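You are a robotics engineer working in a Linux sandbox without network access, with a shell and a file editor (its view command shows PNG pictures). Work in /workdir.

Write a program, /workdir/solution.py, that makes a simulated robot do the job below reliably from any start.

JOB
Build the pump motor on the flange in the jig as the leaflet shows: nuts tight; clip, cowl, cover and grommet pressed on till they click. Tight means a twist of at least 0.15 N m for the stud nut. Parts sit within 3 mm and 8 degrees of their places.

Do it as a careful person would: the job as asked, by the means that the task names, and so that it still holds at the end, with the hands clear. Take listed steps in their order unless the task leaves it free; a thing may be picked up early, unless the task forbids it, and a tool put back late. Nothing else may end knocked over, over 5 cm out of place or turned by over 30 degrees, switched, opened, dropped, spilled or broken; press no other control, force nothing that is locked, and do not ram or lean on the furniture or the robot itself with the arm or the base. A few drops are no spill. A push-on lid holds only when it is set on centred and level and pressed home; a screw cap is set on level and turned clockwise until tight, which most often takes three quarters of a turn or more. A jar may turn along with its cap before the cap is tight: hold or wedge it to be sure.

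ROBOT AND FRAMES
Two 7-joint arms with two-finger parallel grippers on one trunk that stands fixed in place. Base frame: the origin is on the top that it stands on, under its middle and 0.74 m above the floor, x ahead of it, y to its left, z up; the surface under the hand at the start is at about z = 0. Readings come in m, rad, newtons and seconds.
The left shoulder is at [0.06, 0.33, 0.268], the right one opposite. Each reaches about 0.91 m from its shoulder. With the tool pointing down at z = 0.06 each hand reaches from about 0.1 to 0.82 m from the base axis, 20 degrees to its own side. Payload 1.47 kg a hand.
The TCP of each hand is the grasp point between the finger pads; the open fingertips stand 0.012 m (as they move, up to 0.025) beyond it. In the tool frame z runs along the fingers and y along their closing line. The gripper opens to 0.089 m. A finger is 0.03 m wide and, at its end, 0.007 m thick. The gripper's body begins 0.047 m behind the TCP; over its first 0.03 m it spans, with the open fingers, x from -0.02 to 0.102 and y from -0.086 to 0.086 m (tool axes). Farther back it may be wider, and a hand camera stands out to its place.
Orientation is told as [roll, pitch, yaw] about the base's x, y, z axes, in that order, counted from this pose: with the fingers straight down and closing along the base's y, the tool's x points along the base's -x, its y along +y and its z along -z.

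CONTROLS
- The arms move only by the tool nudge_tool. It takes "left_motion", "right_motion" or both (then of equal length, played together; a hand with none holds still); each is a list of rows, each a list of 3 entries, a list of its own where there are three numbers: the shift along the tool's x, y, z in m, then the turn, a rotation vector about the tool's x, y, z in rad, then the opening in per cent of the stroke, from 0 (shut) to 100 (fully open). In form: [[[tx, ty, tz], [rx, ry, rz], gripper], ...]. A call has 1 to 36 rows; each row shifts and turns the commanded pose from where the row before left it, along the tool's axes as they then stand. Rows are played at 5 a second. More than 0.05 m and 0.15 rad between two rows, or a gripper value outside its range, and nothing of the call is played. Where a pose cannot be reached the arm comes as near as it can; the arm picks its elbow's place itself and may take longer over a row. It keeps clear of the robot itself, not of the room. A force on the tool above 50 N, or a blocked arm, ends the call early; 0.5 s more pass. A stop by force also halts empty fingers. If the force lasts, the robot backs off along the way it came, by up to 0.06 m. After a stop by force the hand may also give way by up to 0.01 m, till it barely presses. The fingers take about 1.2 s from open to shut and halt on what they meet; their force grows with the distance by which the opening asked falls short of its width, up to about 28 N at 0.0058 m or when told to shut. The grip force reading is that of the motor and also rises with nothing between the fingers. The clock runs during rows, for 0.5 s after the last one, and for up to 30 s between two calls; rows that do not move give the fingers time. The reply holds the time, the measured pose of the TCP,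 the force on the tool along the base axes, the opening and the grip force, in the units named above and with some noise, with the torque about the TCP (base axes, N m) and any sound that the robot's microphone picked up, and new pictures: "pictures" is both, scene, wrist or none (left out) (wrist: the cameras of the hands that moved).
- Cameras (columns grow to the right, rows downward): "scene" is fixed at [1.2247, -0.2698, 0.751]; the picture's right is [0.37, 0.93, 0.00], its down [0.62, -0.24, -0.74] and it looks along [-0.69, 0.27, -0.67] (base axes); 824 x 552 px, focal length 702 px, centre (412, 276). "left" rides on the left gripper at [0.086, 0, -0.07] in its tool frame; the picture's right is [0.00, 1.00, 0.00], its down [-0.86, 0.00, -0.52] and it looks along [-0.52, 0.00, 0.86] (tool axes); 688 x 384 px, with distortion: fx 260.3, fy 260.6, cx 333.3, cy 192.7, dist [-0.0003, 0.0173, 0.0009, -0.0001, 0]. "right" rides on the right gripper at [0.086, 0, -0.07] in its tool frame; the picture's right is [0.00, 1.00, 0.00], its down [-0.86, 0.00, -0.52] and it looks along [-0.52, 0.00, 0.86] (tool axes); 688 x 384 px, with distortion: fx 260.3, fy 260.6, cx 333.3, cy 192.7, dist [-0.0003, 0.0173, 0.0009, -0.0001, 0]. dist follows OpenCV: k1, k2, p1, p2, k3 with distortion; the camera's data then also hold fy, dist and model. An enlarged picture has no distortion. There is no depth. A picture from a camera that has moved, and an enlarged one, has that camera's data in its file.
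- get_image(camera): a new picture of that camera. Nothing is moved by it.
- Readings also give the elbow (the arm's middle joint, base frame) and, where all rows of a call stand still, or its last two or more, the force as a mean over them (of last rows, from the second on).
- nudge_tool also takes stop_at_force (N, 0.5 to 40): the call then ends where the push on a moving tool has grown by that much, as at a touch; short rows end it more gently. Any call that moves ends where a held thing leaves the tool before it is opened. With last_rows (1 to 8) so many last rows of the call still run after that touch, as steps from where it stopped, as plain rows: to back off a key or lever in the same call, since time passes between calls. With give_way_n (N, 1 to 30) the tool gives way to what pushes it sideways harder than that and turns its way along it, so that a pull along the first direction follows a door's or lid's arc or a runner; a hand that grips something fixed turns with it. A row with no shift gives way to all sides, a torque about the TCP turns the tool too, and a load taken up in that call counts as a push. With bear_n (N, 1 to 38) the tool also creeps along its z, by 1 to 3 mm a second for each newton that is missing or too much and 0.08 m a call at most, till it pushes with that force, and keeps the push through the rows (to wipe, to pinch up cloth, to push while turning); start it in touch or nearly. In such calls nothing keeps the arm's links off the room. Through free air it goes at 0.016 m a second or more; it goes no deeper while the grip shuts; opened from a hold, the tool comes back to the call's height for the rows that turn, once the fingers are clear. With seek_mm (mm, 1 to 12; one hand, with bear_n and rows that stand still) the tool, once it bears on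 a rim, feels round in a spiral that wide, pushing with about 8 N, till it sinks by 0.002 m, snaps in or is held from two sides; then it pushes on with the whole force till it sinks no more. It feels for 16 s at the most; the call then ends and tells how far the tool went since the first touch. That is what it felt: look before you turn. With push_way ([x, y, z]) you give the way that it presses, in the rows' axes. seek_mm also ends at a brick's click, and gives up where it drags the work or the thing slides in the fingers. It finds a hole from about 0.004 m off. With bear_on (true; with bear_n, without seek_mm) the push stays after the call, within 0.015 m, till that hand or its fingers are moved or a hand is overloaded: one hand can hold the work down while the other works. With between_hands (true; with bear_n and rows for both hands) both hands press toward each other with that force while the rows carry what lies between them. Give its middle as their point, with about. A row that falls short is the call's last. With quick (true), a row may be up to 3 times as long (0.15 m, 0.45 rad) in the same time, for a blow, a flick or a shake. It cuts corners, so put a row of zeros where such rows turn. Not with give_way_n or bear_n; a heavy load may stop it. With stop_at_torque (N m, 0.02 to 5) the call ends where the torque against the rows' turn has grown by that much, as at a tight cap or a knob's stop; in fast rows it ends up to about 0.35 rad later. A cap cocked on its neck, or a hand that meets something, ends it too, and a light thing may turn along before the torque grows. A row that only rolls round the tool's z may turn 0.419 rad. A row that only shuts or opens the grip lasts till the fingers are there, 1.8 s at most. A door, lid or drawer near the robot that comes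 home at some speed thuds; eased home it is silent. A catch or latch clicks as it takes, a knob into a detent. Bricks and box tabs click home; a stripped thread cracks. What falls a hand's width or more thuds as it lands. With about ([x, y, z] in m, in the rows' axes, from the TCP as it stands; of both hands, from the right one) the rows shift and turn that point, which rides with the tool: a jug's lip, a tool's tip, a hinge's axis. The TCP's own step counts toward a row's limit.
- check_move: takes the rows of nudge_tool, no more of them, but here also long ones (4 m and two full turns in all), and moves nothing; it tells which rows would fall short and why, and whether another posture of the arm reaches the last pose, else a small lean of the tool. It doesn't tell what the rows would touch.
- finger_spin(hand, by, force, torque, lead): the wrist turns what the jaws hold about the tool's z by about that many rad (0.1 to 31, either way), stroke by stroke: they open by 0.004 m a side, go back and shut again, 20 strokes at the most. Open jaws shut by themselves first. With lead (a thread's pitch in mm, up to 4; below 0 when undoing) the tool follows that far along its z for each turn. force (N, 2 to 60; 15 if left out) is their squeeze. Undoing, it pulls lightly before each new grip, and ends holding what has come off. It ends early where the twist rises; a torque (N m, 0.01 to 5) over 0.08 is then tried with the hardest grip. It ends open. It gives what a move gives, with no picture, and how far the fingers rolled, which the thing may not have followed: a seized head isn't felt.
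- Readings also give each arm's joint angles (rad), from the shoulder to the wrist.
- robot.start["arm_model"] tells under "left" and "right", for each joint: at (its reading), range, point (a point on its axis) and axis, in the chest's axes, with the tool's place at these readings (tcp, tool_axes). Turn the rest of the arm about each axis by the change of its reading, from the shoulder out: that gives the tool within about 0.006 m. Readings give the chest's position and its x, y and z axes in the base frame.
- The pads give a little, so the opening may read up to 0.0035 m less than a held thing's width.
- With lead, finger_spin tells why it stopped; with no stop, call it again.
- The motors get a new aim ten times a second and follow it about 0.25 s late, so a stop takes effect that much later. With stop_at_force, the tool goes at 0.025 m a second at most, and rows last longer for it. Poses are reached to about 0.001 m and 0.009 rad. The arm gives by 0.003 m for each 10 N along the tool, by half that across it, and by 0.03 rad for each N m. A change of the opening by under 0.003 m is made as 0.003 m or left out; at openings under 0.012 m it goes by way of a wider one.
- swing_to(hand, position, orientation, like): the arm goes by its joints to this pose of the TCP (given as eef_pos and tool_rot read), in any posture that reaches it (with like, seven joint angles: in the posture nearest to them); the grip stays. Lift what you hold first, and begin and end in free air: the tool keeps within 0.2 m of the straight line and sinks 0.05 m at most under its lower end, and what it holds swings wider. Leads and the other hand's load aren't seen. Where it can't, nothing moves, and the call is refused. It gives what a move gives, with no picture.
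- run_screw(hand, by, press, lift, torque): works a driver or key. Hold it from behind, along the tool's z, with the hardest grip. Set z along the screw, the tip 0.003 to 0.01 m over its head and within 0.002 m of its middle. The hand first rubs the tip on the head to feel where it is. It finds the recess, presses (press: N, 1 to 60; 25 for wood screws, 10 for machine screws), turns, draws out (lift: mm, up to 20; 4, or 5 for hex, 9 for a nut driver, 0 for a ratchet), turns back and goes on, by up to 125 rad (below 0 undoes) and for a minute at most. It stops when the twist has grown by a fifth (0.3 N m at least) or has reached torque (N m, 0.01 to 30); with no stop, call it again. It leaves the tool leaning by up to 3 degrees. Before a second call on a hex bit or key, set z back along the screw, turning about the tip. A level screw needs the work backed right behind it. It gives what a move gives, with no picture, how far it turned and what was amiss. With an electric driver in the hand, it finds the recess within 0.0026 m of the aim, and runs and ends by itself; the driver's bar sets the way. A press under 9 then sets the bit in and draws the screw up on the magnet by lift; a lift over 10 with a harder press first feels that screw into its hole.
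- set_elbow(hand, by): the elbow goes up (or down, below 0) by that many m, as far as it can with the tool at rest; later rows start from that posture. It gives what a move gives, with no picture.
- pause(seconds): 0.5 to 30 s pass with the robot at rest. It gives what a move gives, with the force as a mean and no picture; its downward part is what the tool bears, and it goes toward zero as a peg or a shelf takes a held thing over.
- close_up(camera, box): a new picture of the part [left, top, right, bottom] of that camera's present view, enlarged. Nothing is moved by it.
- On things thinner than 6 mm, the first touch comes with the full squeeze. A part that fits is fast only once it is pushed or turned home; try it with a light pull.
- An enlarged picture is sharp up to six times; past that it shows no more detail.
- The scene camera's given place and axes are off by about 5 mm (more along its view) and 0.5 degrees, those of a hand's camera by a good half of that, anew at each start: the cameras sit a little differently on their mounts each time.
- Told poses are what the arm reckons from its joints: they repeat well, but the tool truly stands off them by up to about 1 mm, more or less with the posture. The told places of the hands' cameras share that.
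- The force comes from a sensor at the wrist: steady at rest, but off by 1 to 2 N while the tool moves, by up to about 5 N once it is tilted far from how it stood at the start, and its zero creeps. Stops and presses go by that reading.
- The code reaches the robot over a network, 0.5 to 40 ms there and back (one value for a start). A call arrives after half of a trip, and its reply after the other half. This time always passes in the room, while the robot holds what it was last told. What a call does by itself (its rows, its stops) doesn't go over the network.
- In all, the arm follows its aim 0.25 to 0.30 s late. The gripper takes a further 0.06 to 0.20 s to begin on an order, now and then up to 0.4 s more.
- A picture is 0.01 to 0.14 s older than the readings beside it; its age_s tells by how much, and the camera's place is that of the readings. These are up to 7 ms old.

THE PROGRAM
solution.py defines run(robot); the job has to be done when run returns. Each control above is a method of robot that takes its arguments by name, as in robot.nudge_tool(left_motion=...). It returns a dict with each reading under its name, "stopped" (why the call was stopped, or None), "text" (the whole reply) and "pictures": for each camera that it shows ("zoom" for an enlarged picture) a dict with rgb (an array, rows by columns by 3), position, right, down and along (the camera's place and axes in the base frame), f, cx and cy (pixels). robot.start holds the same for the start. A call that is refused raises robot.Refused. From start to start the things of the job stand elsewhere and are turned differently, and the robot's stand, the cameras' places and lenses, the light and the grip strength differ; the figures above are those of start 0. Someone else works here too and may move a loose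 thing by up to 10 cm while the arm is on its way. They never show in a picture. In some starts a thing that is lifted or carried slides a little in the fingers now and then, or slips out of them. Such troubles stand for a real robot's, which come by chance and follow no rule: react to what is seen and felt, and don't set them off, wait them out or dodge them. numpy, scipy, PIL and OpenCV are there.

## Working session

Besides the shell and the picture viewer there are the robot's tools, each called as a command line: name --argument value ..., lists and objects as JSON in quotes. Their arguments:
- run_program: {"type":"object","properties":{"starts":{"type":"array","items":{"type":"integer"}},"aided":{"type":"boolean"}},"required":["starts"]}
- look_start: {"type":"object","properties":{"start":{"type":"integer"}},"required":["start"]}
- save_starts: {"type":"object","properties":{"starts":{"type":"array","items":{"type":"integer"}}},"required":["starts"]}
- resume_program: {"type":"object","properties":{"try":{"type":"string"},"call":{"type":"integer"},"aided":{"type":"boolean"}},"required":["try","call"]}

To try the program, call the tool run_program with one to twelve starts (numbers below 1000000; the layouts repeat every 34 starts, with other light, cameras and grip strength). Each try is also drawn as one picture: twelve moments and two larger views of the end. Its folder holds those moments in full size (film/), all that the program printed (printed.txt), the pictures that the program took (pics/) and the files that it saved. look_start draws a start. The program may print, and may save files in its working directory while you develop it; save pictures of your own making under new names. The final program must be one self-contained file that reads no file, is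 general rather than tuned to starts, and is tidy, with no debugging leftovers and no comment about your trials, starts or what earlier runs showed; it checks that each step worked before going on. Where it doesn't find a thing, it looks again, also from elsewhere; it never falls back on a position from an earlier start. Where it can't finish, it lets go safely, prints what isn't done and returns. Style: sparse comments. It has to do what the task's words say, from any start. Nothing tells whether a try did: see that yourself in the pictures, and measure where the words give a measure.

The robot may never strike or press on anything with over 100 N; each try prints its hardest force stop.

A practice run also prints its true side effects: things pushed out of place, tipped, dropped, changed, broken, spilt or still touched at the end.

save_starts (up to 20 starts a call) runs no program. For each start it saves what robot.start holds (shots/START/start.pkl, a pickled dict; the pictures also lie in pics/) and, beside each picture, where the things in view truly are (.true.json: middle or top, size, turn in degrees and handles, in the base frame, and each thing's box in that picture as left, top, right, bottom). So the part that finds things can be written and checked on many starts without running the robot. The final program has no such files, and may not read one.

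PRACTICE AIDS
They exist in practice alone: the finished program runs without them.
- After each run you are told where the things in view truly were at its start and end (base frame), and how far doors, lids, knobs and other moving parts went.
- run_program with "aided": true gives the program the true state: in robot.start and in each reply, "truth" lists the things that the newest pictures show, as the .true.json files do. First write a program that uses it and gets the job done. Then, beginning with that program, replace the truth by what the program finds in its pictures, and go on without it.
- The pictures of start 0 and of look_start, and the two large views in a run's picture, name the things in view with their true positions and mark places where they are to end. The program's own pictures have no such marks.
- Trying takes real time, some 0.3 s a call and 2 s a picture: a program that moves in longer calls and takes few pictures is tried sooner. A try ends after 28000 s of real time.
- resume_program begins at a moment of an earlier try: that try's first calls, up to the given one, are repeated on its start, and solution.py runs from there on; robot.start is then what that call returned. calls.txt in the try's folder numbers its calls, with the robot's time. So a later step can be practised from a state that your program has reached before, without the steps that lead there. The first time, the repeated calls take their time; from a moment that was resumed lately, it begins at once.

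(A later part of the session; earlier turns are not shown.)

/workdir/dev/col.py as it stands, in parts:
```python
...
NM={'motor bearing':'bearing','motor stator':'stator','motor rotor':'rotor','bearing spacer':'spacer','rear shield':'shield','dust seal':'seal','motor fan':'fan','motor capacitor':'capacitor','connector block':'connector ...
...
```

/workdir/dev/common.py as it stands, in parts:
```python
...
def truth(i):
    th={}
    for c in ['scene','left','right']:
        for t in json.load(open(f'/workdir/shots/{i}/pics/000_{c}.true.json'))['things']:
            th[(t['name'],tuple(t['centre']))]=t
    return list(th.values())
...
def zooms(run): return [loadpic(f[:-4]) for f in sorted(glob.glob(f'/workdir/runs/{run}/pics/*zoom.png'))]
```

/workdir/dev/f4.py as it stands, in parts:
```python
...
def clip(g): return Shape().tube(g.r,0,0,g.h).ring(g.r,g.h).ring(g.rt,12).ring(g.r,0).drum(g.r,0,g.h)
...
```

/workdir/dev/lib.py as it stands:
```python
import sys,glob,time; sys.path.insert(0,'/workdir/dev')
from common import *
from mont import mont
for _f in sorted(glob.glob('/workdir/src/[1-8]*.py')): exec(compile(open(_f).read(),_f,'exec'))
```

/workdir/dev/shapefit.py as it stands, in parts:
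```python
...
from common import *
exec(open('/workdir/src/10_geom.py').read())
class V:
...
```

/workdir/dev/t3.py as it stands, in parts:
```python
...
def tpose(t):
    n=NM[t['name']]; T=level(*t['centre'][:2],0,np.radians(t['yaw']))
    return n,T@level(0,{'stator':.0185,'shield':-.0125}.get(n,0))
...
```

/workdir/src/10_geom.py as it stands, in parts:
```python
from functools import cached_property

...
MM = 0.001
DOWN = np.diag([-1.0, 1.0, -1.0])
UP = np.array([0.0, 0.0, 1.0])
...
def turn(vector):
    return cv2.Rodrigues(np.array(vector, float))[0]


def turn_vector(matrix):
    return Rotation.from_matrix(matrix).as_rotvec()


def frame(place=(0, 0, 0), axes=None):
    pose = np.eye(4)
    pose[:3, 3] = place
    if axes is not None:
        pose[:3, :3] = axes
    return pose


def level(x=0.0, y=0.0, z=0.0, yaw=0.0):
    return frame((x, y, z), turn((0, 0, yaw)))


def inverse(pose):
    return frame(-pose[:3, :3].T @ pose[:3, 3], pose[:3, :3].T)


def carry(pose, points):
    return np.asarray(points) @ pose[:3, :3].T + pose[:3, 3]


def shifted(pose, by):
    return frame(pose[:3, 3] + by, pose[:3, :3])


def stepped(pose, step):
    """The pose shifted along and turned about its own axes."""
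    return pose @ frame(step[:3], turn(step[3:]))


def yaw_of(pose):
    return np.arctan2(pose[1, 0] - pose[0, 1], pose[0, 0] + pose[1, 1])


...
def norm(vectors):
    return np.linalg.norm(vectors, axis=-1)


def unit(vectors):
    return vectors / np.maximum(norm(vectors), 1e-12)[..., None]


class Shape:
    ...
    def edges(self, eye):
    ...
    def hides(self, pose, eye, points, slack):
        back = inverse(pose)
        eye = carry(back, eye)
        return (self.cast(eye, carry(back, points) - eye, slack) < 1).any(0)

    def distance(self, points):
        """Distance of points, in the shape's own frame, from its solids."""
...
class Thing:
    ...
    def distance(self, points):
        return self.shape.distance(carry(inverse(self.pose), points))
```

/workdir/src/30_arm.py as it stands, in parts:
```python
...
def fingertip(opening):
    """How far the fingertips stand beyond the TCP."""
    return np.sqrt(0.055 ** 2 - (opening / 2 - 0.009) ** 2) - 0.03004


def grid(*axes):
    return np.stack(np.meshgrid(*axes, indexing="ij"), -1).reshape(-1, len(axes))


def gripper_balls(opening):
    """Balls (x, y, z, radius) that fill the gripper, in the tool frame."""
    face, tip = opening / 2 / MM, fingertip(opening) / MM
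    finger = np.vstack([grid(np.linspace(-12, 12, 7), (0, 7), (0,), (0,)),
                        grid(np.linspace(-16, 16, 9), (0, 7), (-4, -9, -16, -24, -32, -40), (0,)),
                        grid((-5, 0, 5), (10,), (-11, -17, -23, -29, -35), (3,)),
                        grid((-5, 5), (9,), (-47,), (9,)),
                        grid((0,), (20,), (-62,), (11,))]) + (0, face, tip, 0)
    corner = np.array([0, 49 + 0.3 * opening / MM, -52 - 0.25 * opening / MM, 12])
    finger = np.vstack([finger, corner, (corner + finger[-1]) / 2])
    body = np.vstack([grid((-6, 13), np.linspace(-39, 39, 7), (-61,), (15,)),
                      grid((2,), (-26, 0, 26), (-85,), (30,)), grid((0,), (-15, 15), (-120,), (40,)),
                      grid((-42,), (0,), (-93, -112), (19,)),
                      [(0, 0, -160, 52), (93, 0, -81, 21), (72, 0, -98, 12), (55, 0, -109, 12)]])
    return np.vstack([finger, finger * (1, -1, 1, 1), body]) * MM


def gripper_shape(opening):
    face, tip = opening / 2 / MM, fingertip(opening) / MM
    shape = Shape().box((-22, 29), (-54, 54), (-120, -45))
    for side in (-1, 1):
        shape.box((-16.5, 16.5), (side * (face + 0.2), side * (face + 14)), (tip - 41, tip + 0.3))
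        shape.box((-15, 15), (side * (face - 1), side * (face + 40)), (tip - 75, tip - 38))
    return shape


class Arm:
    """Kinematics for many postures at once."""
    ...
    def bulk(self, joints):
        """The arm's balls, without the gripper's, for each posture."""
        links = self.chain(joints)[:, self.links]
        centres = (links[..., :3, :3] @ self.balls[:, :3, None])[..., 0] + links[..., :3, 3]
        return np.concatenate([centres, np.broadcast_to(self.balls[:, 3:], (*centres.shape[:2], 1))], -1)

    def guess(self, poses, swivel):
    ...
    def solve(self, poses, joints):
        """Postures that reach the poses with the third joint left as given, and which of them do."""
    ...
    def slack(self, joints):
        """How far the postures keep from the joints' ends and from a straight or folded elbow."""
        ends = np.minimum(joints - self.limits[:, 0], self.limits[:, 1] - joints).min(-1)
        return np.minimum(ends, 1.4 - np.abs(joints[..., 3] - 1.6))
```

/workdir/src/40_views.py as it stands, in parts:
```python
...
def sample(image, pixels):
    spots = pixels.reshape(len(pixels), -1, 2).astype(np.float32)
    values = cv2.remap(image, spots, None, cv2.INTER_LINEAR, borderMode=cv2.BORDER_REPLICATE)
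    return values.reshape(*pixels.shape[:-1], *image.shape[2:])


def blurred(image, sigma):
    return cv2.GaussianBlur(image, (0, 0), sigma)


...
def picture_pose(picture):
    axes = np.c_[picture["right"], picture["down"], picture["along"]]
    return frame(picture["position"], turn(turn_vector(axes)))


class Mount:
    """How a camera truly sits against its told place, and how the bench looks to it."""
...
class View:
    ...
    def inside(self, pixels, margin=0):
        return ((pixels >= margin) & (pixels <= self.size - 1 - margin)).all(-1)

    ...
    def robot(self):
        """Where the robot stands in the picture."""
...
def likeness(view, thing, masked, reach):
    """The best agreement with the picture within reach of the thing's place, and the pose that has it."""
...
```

```bash
cd /workdir && cat > src/45_edges.py <<'E'
# ---------------------------------------------------------------- measuring things by their edges

def freedom(across, up, lean, yaw):
    """How far a fit may be expected to move a thing, in mm and degrees."""
    return np.r_[np.array([across, across, up]) * MM, np.radians([lean, lean, yaw])]


def shown_edges(view, thing, screens):
    """The edge points that the camera can see: in the thing's frame, as pixels, and their normals."""
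    points, tangents = thing.shape.edges(carry(inverse(thing.pose), view.eye))
    spots = carry(thing.pose, points)
    pixels = view.pixels(spots)
    ways = unit(view.pixels(carry(thing.pose, points + 1e-4 * tangents)) - pixels)
    shown = view.inside(pixels, 4) & ~thing.shape.hides(thing.pose, view.eye, spots, 0.25 * MM)
    for screen in [*screens, *view.screens]:
        if screen is not thing:
            shown &= ~screen.shape.hides(screen.pose, view.eye, spots, -0.2 * MM)
    if len(view.balls) and shown.any():
        shown[shown] = ~view.robot[pixels[shown, 1].astype(int), pixels[shown, 0].astype(int)]
    return points[shown], pixels[shown], ways[shown, ::-1] * (-1, 1)


def best_shift(view, pixels, normals, span):
    """The shift in the picture, up to span pixels, that lays the points on edges of their own slant."""
    stride = max(span / 12, 1.0)
    image = blurred(view.tones, 0.6 * stride)
    shifts = grid(*[np.arange(-span, span + 0.1, stride)] * 2)
    keep = slice(None, None, max(len(pixels) // 160, 1))
    spots, across = pixels[keep, None] + shifts, stride * normals[keep, None]
    along = across[..., ::-1] * (-1, 1)
    step, slide = (norm(sample(image, spots + way) - sample(image, spots - way)) for way in (across, along))
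    return shifts[(np.maximum(step - slide, 0) / (step + 0.025)).mean(0).argmax()], stride


def nearest_edges(view, pixels, normals, reach):
    """How far along its normal each point is from an edge of the picture, and that edge's strength."""
    offsets = np.arange(-reach - 1, reach + 1.01, 0.5)
    spots = pixels[:, None] + offsets[:, None] * normals[:, None]
    along = 2 * normals[:, None, ::-1] * (-1, 1)
    tones = sum(sample(view.tones, spots + side * along) for side in (-1, 0, 1)) / 3
    slope, offsets = norm(tones[:, 2:] - tones[:, :-2]), offsets[2:-2]
    left, middle, right = slope[:, :-2], slope[:, 1:-1], slope[:, 2:]
    merit = ((middle >= left) & (middle > right) & (middle > 0.005)) * np.sqrt(middle) * np.exp(-1.4 * (offsets / reach) ** 2)
    best = np.arange(len(merit)), merit.argmax(1)
    finer = 0.25 * (left - right)[best] / np.minimum((left - 2 * middle + right)[best], -1e-9)
    found = merit[best] > 0
    return (offsets[best[1]] + finer) * found, middle[best] * found


def fit(thing, views, leeway, search, screens=(), mount_leeway=None):
    """Lays the thing's edges on those in the views and tells which share of them is there.

    With mount_leeway the place of the views' camera is fitted too."""
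    mount = views[0].mount
    prior = np.r_[leeway, np.full(6, 1e-7) if mount_leeway is None else mount_leeway]
    moved, support = np.zeros(12), 0.0
    for stage, reach in enumerate((5, 5, 3, 2, 2)):
        rows = []
        for view in views:
            points, pixels, normals = shown_edges(view, thing, screens)
            if len(points) < 12:
                continue
            scale, shift, stride = view.scale(thing.middle), np.zeros(2), 1
            if stage == 0 and search * scale > 3:
                shift, stride = best_shift(view, pixels, normals, search * scale)
            offsets, strength = nearest_edges(view, pixels + shift, normals, max(reach, 1.5 * stride))
            seen = carry(inverse(view.pose) @ thing.pose, points)
            slope = np.c_[normals, -(normals * seen[:, :2]).sum(1) / seen[:, 2]] * view.focal / seen[:, 2:]
            own = slope @ view.pose[:3, :3].T @ thing.pose[:3, :3]
            noise = np.hypot(0.35, 0.04 * MM * scale)
            rows.append(np.c_[own, np.cross(points, own), -slope, np.cross(slope, seen), offsets + normals @ shift,
                              strength, np.full((len(points), 2), (noise, 20 / len(points)))])
        if not rows:
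            return 0.0
        rows = np.vstack(rows)
        slopes, (offsets, strength, noise, share) = rows[:, :12] * prior, rows[:, 12:].T
        step = np.zeros(12)
        for i in range(8):
            width = 1e3 if stage == i == 0 else noise * reach * (4 if stage == 0 and i < 3 else 0.7)
            weights = share * strength / (strength + 0.02) / noise ** 2 / (1 + ((offsets - slopes @ step) / width) ** 2) ** 2
            step = np.linalg.solve(slopes.T @ (slopes * weights[:, None]) + np.eye(12), slopes.T @ (weights * offsets) - moved)
        moved += step
        thing.pose, mount.pose = stepped(thing.pose, (step * prior)[:6]), stepped(mount.pose, (step * prior)[6:])
        close = np.abs(offsets - slopes @ step) < 2.2 * noise
        support = np.average(close * strength ** 2 / (strength ** 2 + 0.012 ** 2), weights=share)
    return support
E
cat > src/50_hand.py <<'E'
# ---------------------------------------------------------------- moving a hand

STROKE = 0.0888


class Trouble(Exception):
    """A step did not work."""


class Lost(Trouble):
    """The part is no longer in the hand."""


def gap(balls, things):
    """For each set of balls, its least distance from the things, up to 0.05 m."""
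    least = np.full(len(balls), 0.05)
    for thing in things:
        near = norm(balls[..., :3] - thing.middle) - balls[..., 3] < thing.size + 0.05
        if near.any():
            np.minimum.at(least, np.nonzero(near)[0], thing.distance(balls[near][:, :3]) - balls[near][:, 3])
    return least


def apart(balls, others):
    return (norm(balls[..., :, None, :3] - others[..., None, :, :3]) - balls[..., :, None, 3] - others[..., None, :, 3]).min((-1, -2))


def placed(balls, poses):
    centres = balls[:, :3] @ poses[:, :3, :3].transpose(0, 2, 1) + poses[:, None, :3, 3]
    return np.concatenate([centres, np.broadcast_to(balls[:, 3:], (*centres.shape[:2], 1))], -1)


def hull_balls(thing):
    """A few balls that hold a thing, in its own frame."""
    radius, height = thing.shape.bounds
    if radius < 0.02:
        return grid((0,), (0,), np.linspace(0.3 * radius, height, int(height / radius) + 2), (radius,))
    around = np.arange(12) * np.pi / 6
    ring = np.c_[np.cos(around), np.sin(around)] * (radius - 0.006)
    return np.array([(*xy, z, 0.008) for xy in [*ring, *ring[::2] / 2] for z in (0.006, height - 0.006)])


def line(start, goal, step=0.04):
    swing = turn_vector(start[:3, :3].T @ goal[:3, :3])
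    way = goal[:3, 3] - start[:3, 3]
    count = int(np.ceil(max(norm(way) / step, norm(swing) / 0.14, 1)))
    return [frame(start[:3, 3] + way * share, start[:3, :3] @ turn(swing * share)) for share in np.arange(1, count + 1) / count]


class Hand:
    def __init__(self, cell, side):
        self.cell, self.robot, self.side = cell, cell.robot, side
        self.arm = Arm(self.robot.start, side)
        picture = self.robot.start["pictures"][side]
        self.mount, self.camera = Mount(picture), inverse(self.pose) @ picture_pose(picture)
        self.lens = picture["f"], np.array([picture["cx"], picture["cy"]]), np.array(picture["rgb"].shape[1::-1])
        self.aim, self.asked = self.pose, STROKE
        self.held = self.hold = None
        self.calibrated = False

    def reading(self, name):
        return np.array(self.cell.readings[f"{self.side}_{name}"])

    @property
    def pose(self):
        return frame(self.reading("eef_pos"), Rotation.from_euler("xyz", self.reading("tool_rot")).as_matrix() @ DOWN)

    @property
    def joints(self):
        return self.reading("joint angles")

    @property
    def opening(self):
        return float(self.reading("opening"))

    @property
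    def other(self):
        return next(hand for hand in self.cell.hands if hand is not self)

    def balls(self):
        """The whole arm as it stands."""
        return np.vstack([self.arm.bulk(self.joints)[0], placed(rough_balls(self.opening), self.pose[None])[0]])

    def heed(self, reply):
        self.cell.readings = reply
        self.cell.heard += reply["text"].lower().count("click")
        if self.held:
            self.held.pose = self.pose @ self.hold
        return reply["stopped"]

    def play(self, poses, opening=None, **options):
        """Goes through the poses; tells why it stopped, if it did."""
        self.asked = self.asked if opening is None else float(np.clip(opening, 0, STROKE))
        for first in range(0, len(poses), 36):
            rows = []
            for pose in poses[first:first + 36]:
                step, self.aim = inverse(self.aim) @ pose, pose
                rows.append([step[:3, 3].tolist(), turn_vector(step[:3, :3]).tolist(), 100 * self.asked / STROKE])
            stopped = self.heed(self.robot.nudge_tool(**{f"{self.side}_motion": rows}, **options))
            if stopped:
                self.aim = self.pose
                return stopped
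        return None

    def move(self, pose, step=0.04, opening=None, **options):
        """A straight move from free air, counted from where the hand truly is."""
        if norm(self.aim[:3, 3] - self.pose[:3, 3]) > 0.0006:
            self.aim = self.pose
        return self.play(line(self.aim, pose, step), opening, **options)

    def rise(self, by, step=0.03, opening=None):
        return self.play(line(self.aim, shifted(self.aim, by * UP), step), opening)

    def grip(self, opening):
        self.play([self.aim], opening)

    def look(self, point=None, radius=None):
        return self.cell.look(self, point, radius)

    def room(self, joints, opening=None, spare=()):
        """For each posture, how near the arm, the gripper and its load come to anything."""
        arm, poses = self.arm.bulk(joints), self.arm.poses(joints)
        tool = rough_balls(max(self.opening, self.asked) if opening is None else opening)
        if self.held:
            tool = np.vstack([tool, placed(hull_balls(self.held), self.hold[None])[0]])
        tool = placed(tool, poses)
        moving = np.concatenate([arm[:, self.arm.links > 2], tool], 1)
        things = [thing for thing in self.cell.everything() if thing is not self.held and thing not in spare]
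        return np.min([gap(moving, things), gap(arm[:, self.arm.links == 2], things) + 0.02,
                       apart(moving, self.other.balls()), apart(tool, arm[:, self.arm.links < 3]),
                       (moving[..., 2] - moving[..., 3]).min(1) + 0.02], 0)

    def passable(self, start, goal, ends):
        """Whether the straight way between two postures is free; near the ends it may be as tight as they are."""
        path = np.linspace(start, goal, int(np.abs(goal - start).max() / 0.03) + 3)
        places = self.arm.poses(path)[:, :3, 3]
        needed = np.min([np.minimum(room - 0.003 + 0.12 * norm(places - place), 0.025) for place, room in ends], 0)
        return (self.room(path[::5]) > needed[::5]).all() and (self.room(path) > needed).all()

    def raised(self, joints, by):
        for inward in (0, 0.4, 0.9):
            pose = self.arm.poses(joints)[0]
            way = UP - inward * unit((pose[:3, 3] - self.arm.shoulder) * (1, 1, 0))
            found, good = self.arm.solve(shifted(pose, by * way)[None], joints)
            if good[0] and np.abs(found[0] - joints).max() < 1.2:
                return found[0]
        return joints

    def route(self, goal):
        """Postures by which the goal is reached without touching anything."""
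        start = self.joints
        ends = [(self.arm.poses(end)[0, :3, 3], self.room(end)[0]) for end in (start, goal)]
        if self.passable(start, goal, ends):
            return [goal]
        leaving, arriving = ([end] + [over for over in (self.raised(end, by) for by in (0.05, 0.11, 0.18, 0.27))
                                      if over is not end and self.passable(end, over, ends)] for end in (start, goal))
        for i, j in sorted(np.ndindex(len(leaving), len(arriving)), key=sum)[1:]:
            if self.passable(leaving[i], arriving[j], ends):
                return [leaving[i]][:i] + [arriving[j]][:j] + [goal]
        chance = np.random.default_rng(0)
        for attempt in range(400):
            first, last = leaving[chance.integers(len(leaving))], arriving[chance.integers(len(arriving))]
            via = first + (last - first) * chance.random(7) + chance.normal(0, 0.2 + attempt / 800, 7) * (1, 1, 1, 1, 0.4, 0.6, 1)
            via[1] -= 0.5 * chance.random()
            upright = not self.held or self.arm.poses(via)[0, 2, 2] < -0.6
            if upright and self.arm.slack(via) > 0.1 and self.passable(first, via, ends) and self.passable(via, last, ends):
                return [step for step in (first, via, last) if step is not start and step is not goal] + [goal]
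        raise Trouble(f"the {self.side} arm finds no free way")

    def swing(self, goal, splits=3):
        start = self.joints
        path = self.arm.poses(np.linspace(start, goal, 9))[:, :3, 3]
        bow = norm(path - np.linspace(path[0], path[-1], 9)).max()
        if bow < 0.12 or not splits:
            pose = self.arm.poses(goal)[0]
            angles = Rotation.from_matrix(pose[:3, :3] @ DOWN).as_euler("xyz")
            try:
                stopped = self.heed(self.robot.swing_to(hand=self.side, position=pose[:3, 3].tolist(),
                                                        orientation=angles.tolist(), like=goal.tolist()))
            except self.robot.Refused as refusal:
                if not splits:
                    raise Trouble(f"the {self.side} arm cannot swing there: {refusal}")
            else:
                self.aim = self.pose if stopped else pose
                if stopped:
                    raise Trouble(f"the {self.side} arm was stopped: {stopped}")
                return
        self.swing((start + goal) / 2, splits - 1)
        self.swing(goal, splits - 1)

    def travel(self, goal):
        for joints in self.route(goal):
            self.swing(joints)

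    def postures(self, poses):
        """For each pose a posture with a level elbow, or else with a swivelled one, and whether there is any."""
        poses = np.array(poses)
        joints, good = self.arm.solve(poses, self.arm.guess(poses, 0.0))
        for swivel in (0.5, -0.5):
            again = ~good & (np.abs(joints[:, 6]) > 2.9)
            if again.any():
                joints[again], good[again] = self.arm.solve(poses[again], self.arm.guess(poses[again], swivel))
        return joints, good
E
python3 - <<'E'
s=open('/workdir/src/30_arm.py').read()
s=s.replace('''def gripper_shape(''','''def rough_balls(opening):
    """The gripper with fewer and larger balls."""
    balls = gripper_balls(opening)
    fingers = grid((-0.009, 0.009), np.array([-1, 1]) * (opening / 2 + 0.004), fingertip(opening) - np.array([8, 20, 32]) * MM, (0.01,))
    return np.vstack([fingers, balls[balls[:, 3] > 0.005]])


def gripper_shape(''').replace("def gripper_balls","@lru_cache\ndef gripper_balls")
open('/workdir/src/30_arm.py','w').write(s)
s=open('/workdir/src/10_geom.py').read()
s=s.replace("import cached_property","import cached_property, lru_cache")
open('/workdir/src/10_geom.py','w').write(s)
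E
cat dev/d7.py; cat dev/p2.json | head -c 1300; cat runs/007_start4/calls.txt | head -20
```

```text
from shapefit import *
Z6=[V(p) for p in zooms('006_start4')]; Z7=[V(p) for p in zooms('007_start4')]
D={}
for run,Z in (('006_start4',Z6),('007_start4',Z7)):
    names=[l[4:].strip() for l in open(f'/workdir/runs/{run}/printed.txt') if l.startswith('PIC')]
    for n,v in zip(names,Z):
        if run[2]=='6': n={'cowl':'motor cowl 0','cover':'box cover 0','clip':'fan clip 0','shield':'rear shield 0','bearing':'motor bearing 0','stator':'motor stator 0','rotor':'motor rotor 0','fan':'motor fan 0','cap':'motor capacitor 0','jig':'jig 0'}[n.split()[0]]
        if n.startswith('grip'): n='grip'
        D.setdefault(n,[]).append(v)
def bgr(v): return v.rgb[:,:,::-1]
{"jig.x": 388.75031555981724, "jig.y": -105.9576921922926, "jig.a": -44.92572078776658, "jig.w": 54.93770699520554, "jig.h": 41.65356001784899, "jig.sq": 7.07897761977714, "jig.s": 46.084309989361756, "jig.sr": 2.799510529425779, "cowl.x": 417.5468710047079, "cowl.y": -378.5163304166117, "cowl.r": 30, "cowl.h1": 42.94400511326567, "cowl.r2": 27.990352087212226, "cover.x": 613.6274540649097, "cover.y": -365.4106116491022, "cover.a": -55.775929274579006, "cover.l": 25.504490595622098, "cover.w": 16.17750506570952, "cover.h": 18.873945441541892, "cover.l0": 25.363817543742012, "cover.w0": 16.66967158396289, "clip.x": 352.00480093205425, "clip.y": -289.9504651156594, "clip.r": 8.957748301997563, "clip.h1": 12.17417694365031, "brg.x": 270.38157293826515, "brg.y": -199.49553218296288, "brg.r1": 10.707463218016514, "brg.r2": 7.256932075043206, "c0_0": 0.7642185747937321, "c0_1": -1.0883896609426342, "c0_2": -1.7077333594476334, "c0_3": 0.05876100517379907, "c0_4": -0.9415703348737123, "c0_5": -0.03477290375194031, "brg2.x":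 130.9670201100734, "brg2.y": 92.51142279817057, "cap.x": 292.0561987714922, "cap.y": -136.77415200545423, "cap.r": 10.25482392585874, "cap.r1": 8.586690287665599, "cap.h": 37.21813715779479, "brg.h": 7.899708353952757}1 6.6 s swing_to
2 11.2 s swing_to
3 11.2 s close_up
4 11.2 s close_up
5 11.2 s close_up
6 11.3 s close_up
7 11.3 s close_up
8 11.3 s close_up
9 11.3 s close_up
10 11.3 s close_up
11 11.3 s close_up
12 11.3 s close_up
13 13.6 s swing_to
14 13.6 s close_up
15 13.6 s close_up
16 13.6 s close_up
17 13.6 s close_up
18 13.6 s close_up
19 13.6 s close_up
20 13.7 s close_up
```

```bash
cd /workdir && cat > dev/t5.py <<'E'
from t3 import *
D={}
for run in ('006_start4','007_start4'):
    names=[l[4:].strip() for l in open(f'/workdir/runs/{run}/printed.txt') if l.startswith('PIC')]
    for n,v in zip(names,zooms(run)):
        if run[2]=='6': n={'cowl':'motor cowl 0','cover':'box cover 0','clip':'fan clip 0','shield':'rear shield 0','bearing':'motor bearing 0','stator':'motor stator 0','rotor':'motor rotor 0','fan':'motor fan 0','cap':'motor capacitor 0','jig':'jig 0'}[n.split()[0]]
        D.setdefault(n,[]).append(v)
s=start(4); M=Mount(s['pictures']['right']); D={k:[View(p,M) for p in v] for k,v in D.items() if not k.startswith('grip')}
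print({k:len(v) for k,v in D.items()})
jig=Thing('jig',level(.3875,-.107,0,np.radians(-44)))
t=time.time()
for k in range(2): print(fit(jig,D['jig 0'],freedom(5,.1,.01,3),.005 if k==0 else 0,mount_leeway=freedom(3,3,.4,.4)),jig.place*1e3,np.degrees(yaw_of(jig.pose)),M.pose[:3,3]*1e3,turn_vector(M.pose[:3,:3])*1e3,time.time()-t)
for k in range(4):
    j=Thing('jig',jig.pose@level(yaw=k*np.pi/2)); print([round(float(fit(j,[v],freedom(1,1,.01,.5),0)),2) for v in D['jig 0']])
tr=[tpose(t) for t in truth(4)]+[('grommet',level(.2596,-.2846))]
for key,vs in D.items():
    if key=='jig 0': continue
    n=NM.get(key[:-2],key.split()[0]); 
    c=[T for nn,T in tr if nn==n]
    if not c: print('skip',key); continue
    T=min(c,key=lambda T:norm(vs[0].pixels(T[:3,3])-vs[0].size/2)); th=Thing(n,T@level(.002,-.002)); t=time.time()
    q=fit(th,vs,freedom(4,1,.01,3),.005); print(key,'%.2f'%q,(th.place-T[:3,3])*1e3,'%.2fs'%(time.time()-t))
    for v in vs:
        o=Thing(n,th.pose@level(.001,.001,0)); q=fit(o,[v],freedom(3,3,.01,2),.004); z=np.zeros(v.rgb.shape[:2],bool)
        wrong={m:(fit(w:=Thing(m,th.pose),[v],freedom(4,.5,.01,3),.006),likeness(v,w,z,0)[0]) for m in SHAPES if m!=n and m!='jig'}; m=max(wrong,key=lambda m:wrong[m][0]*wrong[m][1])
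        print('    %.2f like %.2f'%(q,likeness(v,o,z,0)[0]),((o.place-th.place)*1e3).round(2),'px/mm %.1f'%(v.scale(o.middle)/1e3),m,np.round(wrong[m],2))
E
python3 dev/t5.py
```

```text
{'jig 0': 9, 'motor cowl 0': 3, 'box cover 0': 4, 'fan clip 0': 6, 'rear shield 0': 7, 'motor bearing 0': 3, 'motor stator 0': 7, 'motor rotor 0': 6, 'motor fan 0': 6, 'motor capacitor 0': 6, 'bearing spacer 0': 3, 'connector block 0': 3, 'stud nut 0': 2, 'stud nut 1': 2, 'stud nut 2': 3, 'motor bearing 1': 3, 'stand 0': 3, 'seat 0': 4, 'stud 0': 4, 'dust seal 0': 4, 'grommet 0': 6, 'wide 0': 2}
0.7434276944357731 [ 388.6738 -106.012    -0.0389] -45.04278663861257 [ 0.8399 -0.6758 -1.7458] [ 1.6248 -4.4869  1.5058] 0.18885374069213867
0.7436405628571876 [ 388.6712 -106.0155   -0.0745] -45.04390103212749 [ 0.8856 -0.6848 -1.7259] [ 1.666  -4.6535  1.5273] 0.2473456859588623
[0.86, 0.77, 0.86, 0.83, 0.91, 0.84, 0.7, 0.8, 0.8]
[0.76, 0.68, 0.74, 0.75, 0.79, 0.74, 0.67, 0.69, 0.72]
[0.72, 0.72, 0.78, 0.72, 0.79, 0.76, 0.64, 0.72, 0.71]
[0.74, 0.68, 0.75, 0.72, 0.82, 0.72, 0.64, 0.73, 0.73]
motor cowl 0 0.68 [-0.3986  0.5339  0.2498] 0.06s
    0.82 like 0.80 [ 0.15 -0.16 -0.36] px/mm 4.2 cover [0.16 0.56]
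    0.78 like 0.80 [ 0.25  0.1  -0.31] px/mm 4.2 cover [0.21 0.51]
    0.82 like 0.80 [-0.21  0.11 -0.24] px/mm 4.2 cover [0.18 0.49]
box cover 0 0.50 [-0.1633  0.2974  0.1518] 0.08s
    0.56 like 0.83 [-0.01 -0.2  -0.36] px/mm 5.4 fan [0.32 0.57]
    0.49 like 0.84 [ 0.41  0.14 -0.14] px/mm 5.4 fan [0.34 0.56]
    0.62 like 0.92 [ 0.47  0.74 -1.05] px/mm 5.4 fan [0.27 0.41]
    0.70 like 0.84 [-0.11 -0.16  0.27] px/mm 5.4 fan [0.27 0.55]
fan clip 0 0.47 [-0.2414  0.2662  0.2835] 0.09s
    0.69 like 0.92 [ 0.11 -0.03 -0.21] px/mm 8.8 bearing [0.1  0.06]
    0.71 like 0.92 [-0.14  0.32 -0.2 ] px/mm 8.7 bearing [0.06 0.07]
    0.80 like 0.91 [-0.05 -0.47 -0.96] px/mm 5.8 bearing [0.12 0.09]
    0.93 like 0.90 [ 0.36 -0.77 -1.03] px/mm 6.2 bearing [0.1  0.08]
    0.81 like 0.90 [-1.56 -0.34 -1.25] px/mm 5.3 seal [0.24 0.02]
    0.77 like 0.91 [ 0.28 -0.25 -0.54] px/mm 8.6 capacitor [0.1 0.1]
rear shield 0 0.61 [-0.1561  0.4275  0.1388] 0.16s
    0.75 like 0.94 [-0.11  0.14 -0.15] px/mm 3.1 fan [0.28 0.45]
    0.80 like 0.90 [ 0.02 -0.03  0.05] px/mm 3.1 fan [0.21 0.4 ]
    0.77 like 0.88 [0.03 0.06 0.06] px/mm 3.1 fan [0.3  0.41]
    0.75 like 0.93 [ 0.19  0.09 -0.02] px/mm 2.9 fan [0.28 0.41]
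    0.81 like 0.88 [-0.12 -0.44 -0.17] px/mm 2.8 fan [0.31 0.57]
    0.64 like 0.79 [-0.31 -0.37 -0.01] px/mm 2.8 fan [0.24 0.54]
    0.79 like 0.86 [-0.25 -0.19 -0.22] px/mm 2.9 fan [0.3  0.45]
motor bearing 0 0.71 [-0.819  -0.6024  0.438 ] 0.06s
    0.88 like 0.71 [ 0.24  0.42 -0.51] px/mm 6.5 grommet [0.24 0.18]
    0.95 like 0.82 [-0.    0.15 -0.17] px/mm 6.5 grommet [0.24 0.22]
    0.96 like 0.71 [-0.16 -0.06 -0.23] px/mm 6.0 grommet [0.33 0.21]
motor stator 0 0.60 [-0.7478  1.061   0.0413] 0.18s
    0.69 like 0.68 [0.03 0.03 0.1 ] px/mm 2.7 cowl [0.27 0.27]
    0.67 like 0.50 [-0.09  0.07  0.09] px/mm 2.6 cowl [0.37 0.26]
    0.66 like 0.54 [-0.05 -0.22  0.16] px/mm 2.6 cowl [0.31 0.23]
    0.62 like 0.54 [ 0.16 -0.24 -0.01] px/mm 2.7 cowl [0.31 0.22]
    0.55 like 0.81 [-0.12  0.22 -0.18] px/mm 2.8 rotor [0.23 0.12]
    0.57 like 0.74 [-0.01 -0.04  0.01] px/mm 2.7 cowl [0.37 0.12]
    0.59 like 0.70 [-0.4   0.01 -0.44] px/mm 2.8 cowl [0.34 0.19]
motor rotor 0 0.62 [-0.1025 -0.4161 -0.0351] 0.10s
    0.77 like 0.80 [-0.1  -0.13  0.54] px/mm 2.7 seal [0.49 0.33]
    0.81 like 0.86 [ 0.05 -0.24  0.8 ] px/mm 2.7 seal [0.37 0.36]
    0.75 like 0.79 [ 0.41 -0.09  0.3 ] px/mm 2.7 bearing [0.33 0.31]
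    0.67 like 0.65 [-0.07  0.88 -0.25] px/mm 2.4 capacitor [0.26 0.17]
    0.64 like 0.84 [ 0.3   0.63 -0.12] px/mm 2.4 capacitor [0.24 0.23]
    0.68 like 0.81 [-0.17 -0.08 -0.23] px/mm 2.4 capacitor [0.4  0.32]
motor fan 0 0.50 [-0.1741 -0.0175 -0.4427] 0.10s
    0.80 like 0.91 [-0.29  0.03  0.54] px/mm 6.1 grommet [0.57 0.28]
    0.80 like 0.91 [-0.1  -0.07  0.61] px/mm 6.1 grommet [0.5  0.28]
    0.14 like 0.39 [0.19 0.29 0.36] px/mm 5.7 cowl [0.1  0.68]
    0.75 like 0.87 [-0.11 -0.55  0.39] px/mm 4.7 socket [0.26 0.5 ]
    0.59 like 0.67 [-0.27 -0.63  0.72] px/mm 3.7 socket [0.29 0.52]
    0.82 like 0.90 [ 0.11 -0.24  0.34] px/mm 6.5 socket [0.27 0.61]
motor capacitor 0 0.67 [-0.0098  0.4929  0.0978] 0.11s
    0.89 like 0.75 [-0.51 -0.29  1.15] px/mm 6.4 seal [0.31 0.3 ]
    0.93 like 0.67 [-0.23 -0.33  1.26] px/mm 6.4 rotor [0.21 0.41]
    0.87 like 0.88 [0.26 0.06 0.93] px/mm 6.1 grommet [0.27 0.32]
    0.85 like 0.82 [ 0.22 -0.83  0.55] px/mm 5.5 grommet [0.24 0.62]
    0.87 like 0.67 [-0.72 -0.38  1.29] px/mm 6.7 grommet [0.2  0.52]
    0.82 like 0.81 [0.46 0.   0.49] px/mm 4.1 grommet [0.25 0.35]
bearing spacer 0 0.88 [0.2446 0.0527 0.3065] 0.04s
    0.95 like 0.86 [-0.32  0.58 -0.47] px/mm 3.1 nut [0.23 0.55]
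    0.88 like 0.88 [-0.04  0.18 -0.1 ] px/mm 3.7 nut [0.19 0.56]
    0.87 like 0.80 [ 0.13 -0.12  0.21] px/mm 4.6 nut [0.15 0.5 ]
connector block 0 0.75 [-0.3339  0.0573 -0.3574] 0.03s
    0.88 like 0.89 [ 0.63 -0.94  0.58] px/mm 3.7 rotor [0.15 0.04]
    0.83 like 0.89 [ 0.33 -0.29  0.19] px/mm 3.4 bearing [0.17 0.02]
    0.79 like 0.87 [-0.35 -0.27  0.51] px/mm 5.9 capacitor [0.21 0.02]
stud nut 0 0.72 [-0.4568 -0.5549  0.2033] 0.03s
    0.87 like 0.81 [-0.28  0.85 -1.09] px/mm 5.1 spacer [0.27 0.39]
    0.69 like 0.56 [ 1.34  1.27 -1.7 ] px/mm 4.4 spacer [0.29 0.39]
stud nut 1 0.79 [-0.3432 -0.8179 -0.0817] 0.03s
    0.95 like 0.85 [ 0.19  0.95 -1.18] px/mm 5.9 spacer [0.28 0.44]
    0.78 like 0.85 [ 0.75  0.28 -0.55] px/mm 4.2 spacer [0.3  0.42]
stud nut 2 0.72 [-0.4031  0.115  -0.372 ] 0.04s
    0.89 like 0.66 [-0.38  0.67 -0.88] px/mm 4.6 spacer [0.28 0.34]
    0.89 like 0.67 [ 0.85  0.3  -0.51] px/mm 4.4 spacer [0.24 0.39]
    0.93 like 0.57 [0.02 0.04 0.79] px/mm 7.2 spacer [0.27 0.3 ]
motor bearing 1 0.79 [-0.147   0.5805 -0.0292] 0.06s
    0.56 like 0.23 [-1.12  1.02 -0.73] px/mm 3.2 grommet [0.33 0.11]
    0.91 like 0.70 [-0.09  0.21 -0.16] px/mm 4.1 grommet [0.29 0.29]
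    0.90 like 0.72 [-0.4   0.09 -0.49] px/mm 4.6 grommet [0.35 0.24]
skip stand 0
skip seat 0
skip stud 0
dust seal 0 0.38 [-0.2476  0.3961 -0.3849] 0.06s
    0.91 like 0.88 [0.2  0.18 0.32] px/mm 5.7 grommet [0.3  0.48]
    0.22 like 0.37 [ 0.54  0.64 -0.51] px/mm 4.1 grommet [0.24 0.5 ]
    0.32 like 0.47 [ 1.   -0.21  0.03] px/mm 3.9 socket [0.25 0.36]
    0.93 like 0.90 [-0.08  0.08 -0.12] px/mm 5.3 grommet [0.3  0.28]
grommet 0 0.40 [-0.5766 -0.2437  0.0125] 0.08s
    0.84 like 0.84 [0.57 0.67 0.85] px/mm 5.9 seal [0.28 0.5 ]
    0.74 like 0.72 [ 0.53 -0.26  1.05] px/mm 9.0 seal [0.4  0.37]
    0.63 like 0.24 [-0.37  0.36  0.77] px/mm 8.5 seal [0.8  0.15]
    0.84 like 0.94 [-0.92  0.44 -0.24] px/mm 4.3 seal [0.29 0.63]
    0.53 like 0.63 [ 0.3  -0.02 -0.23] px/mm 10.1 seal [0.24 0.38]
    0.81 like 0.83 [0.7  0.12 0.42] px/mm 8.9 capacitor [0.38 0.45]
skip wide 0
```

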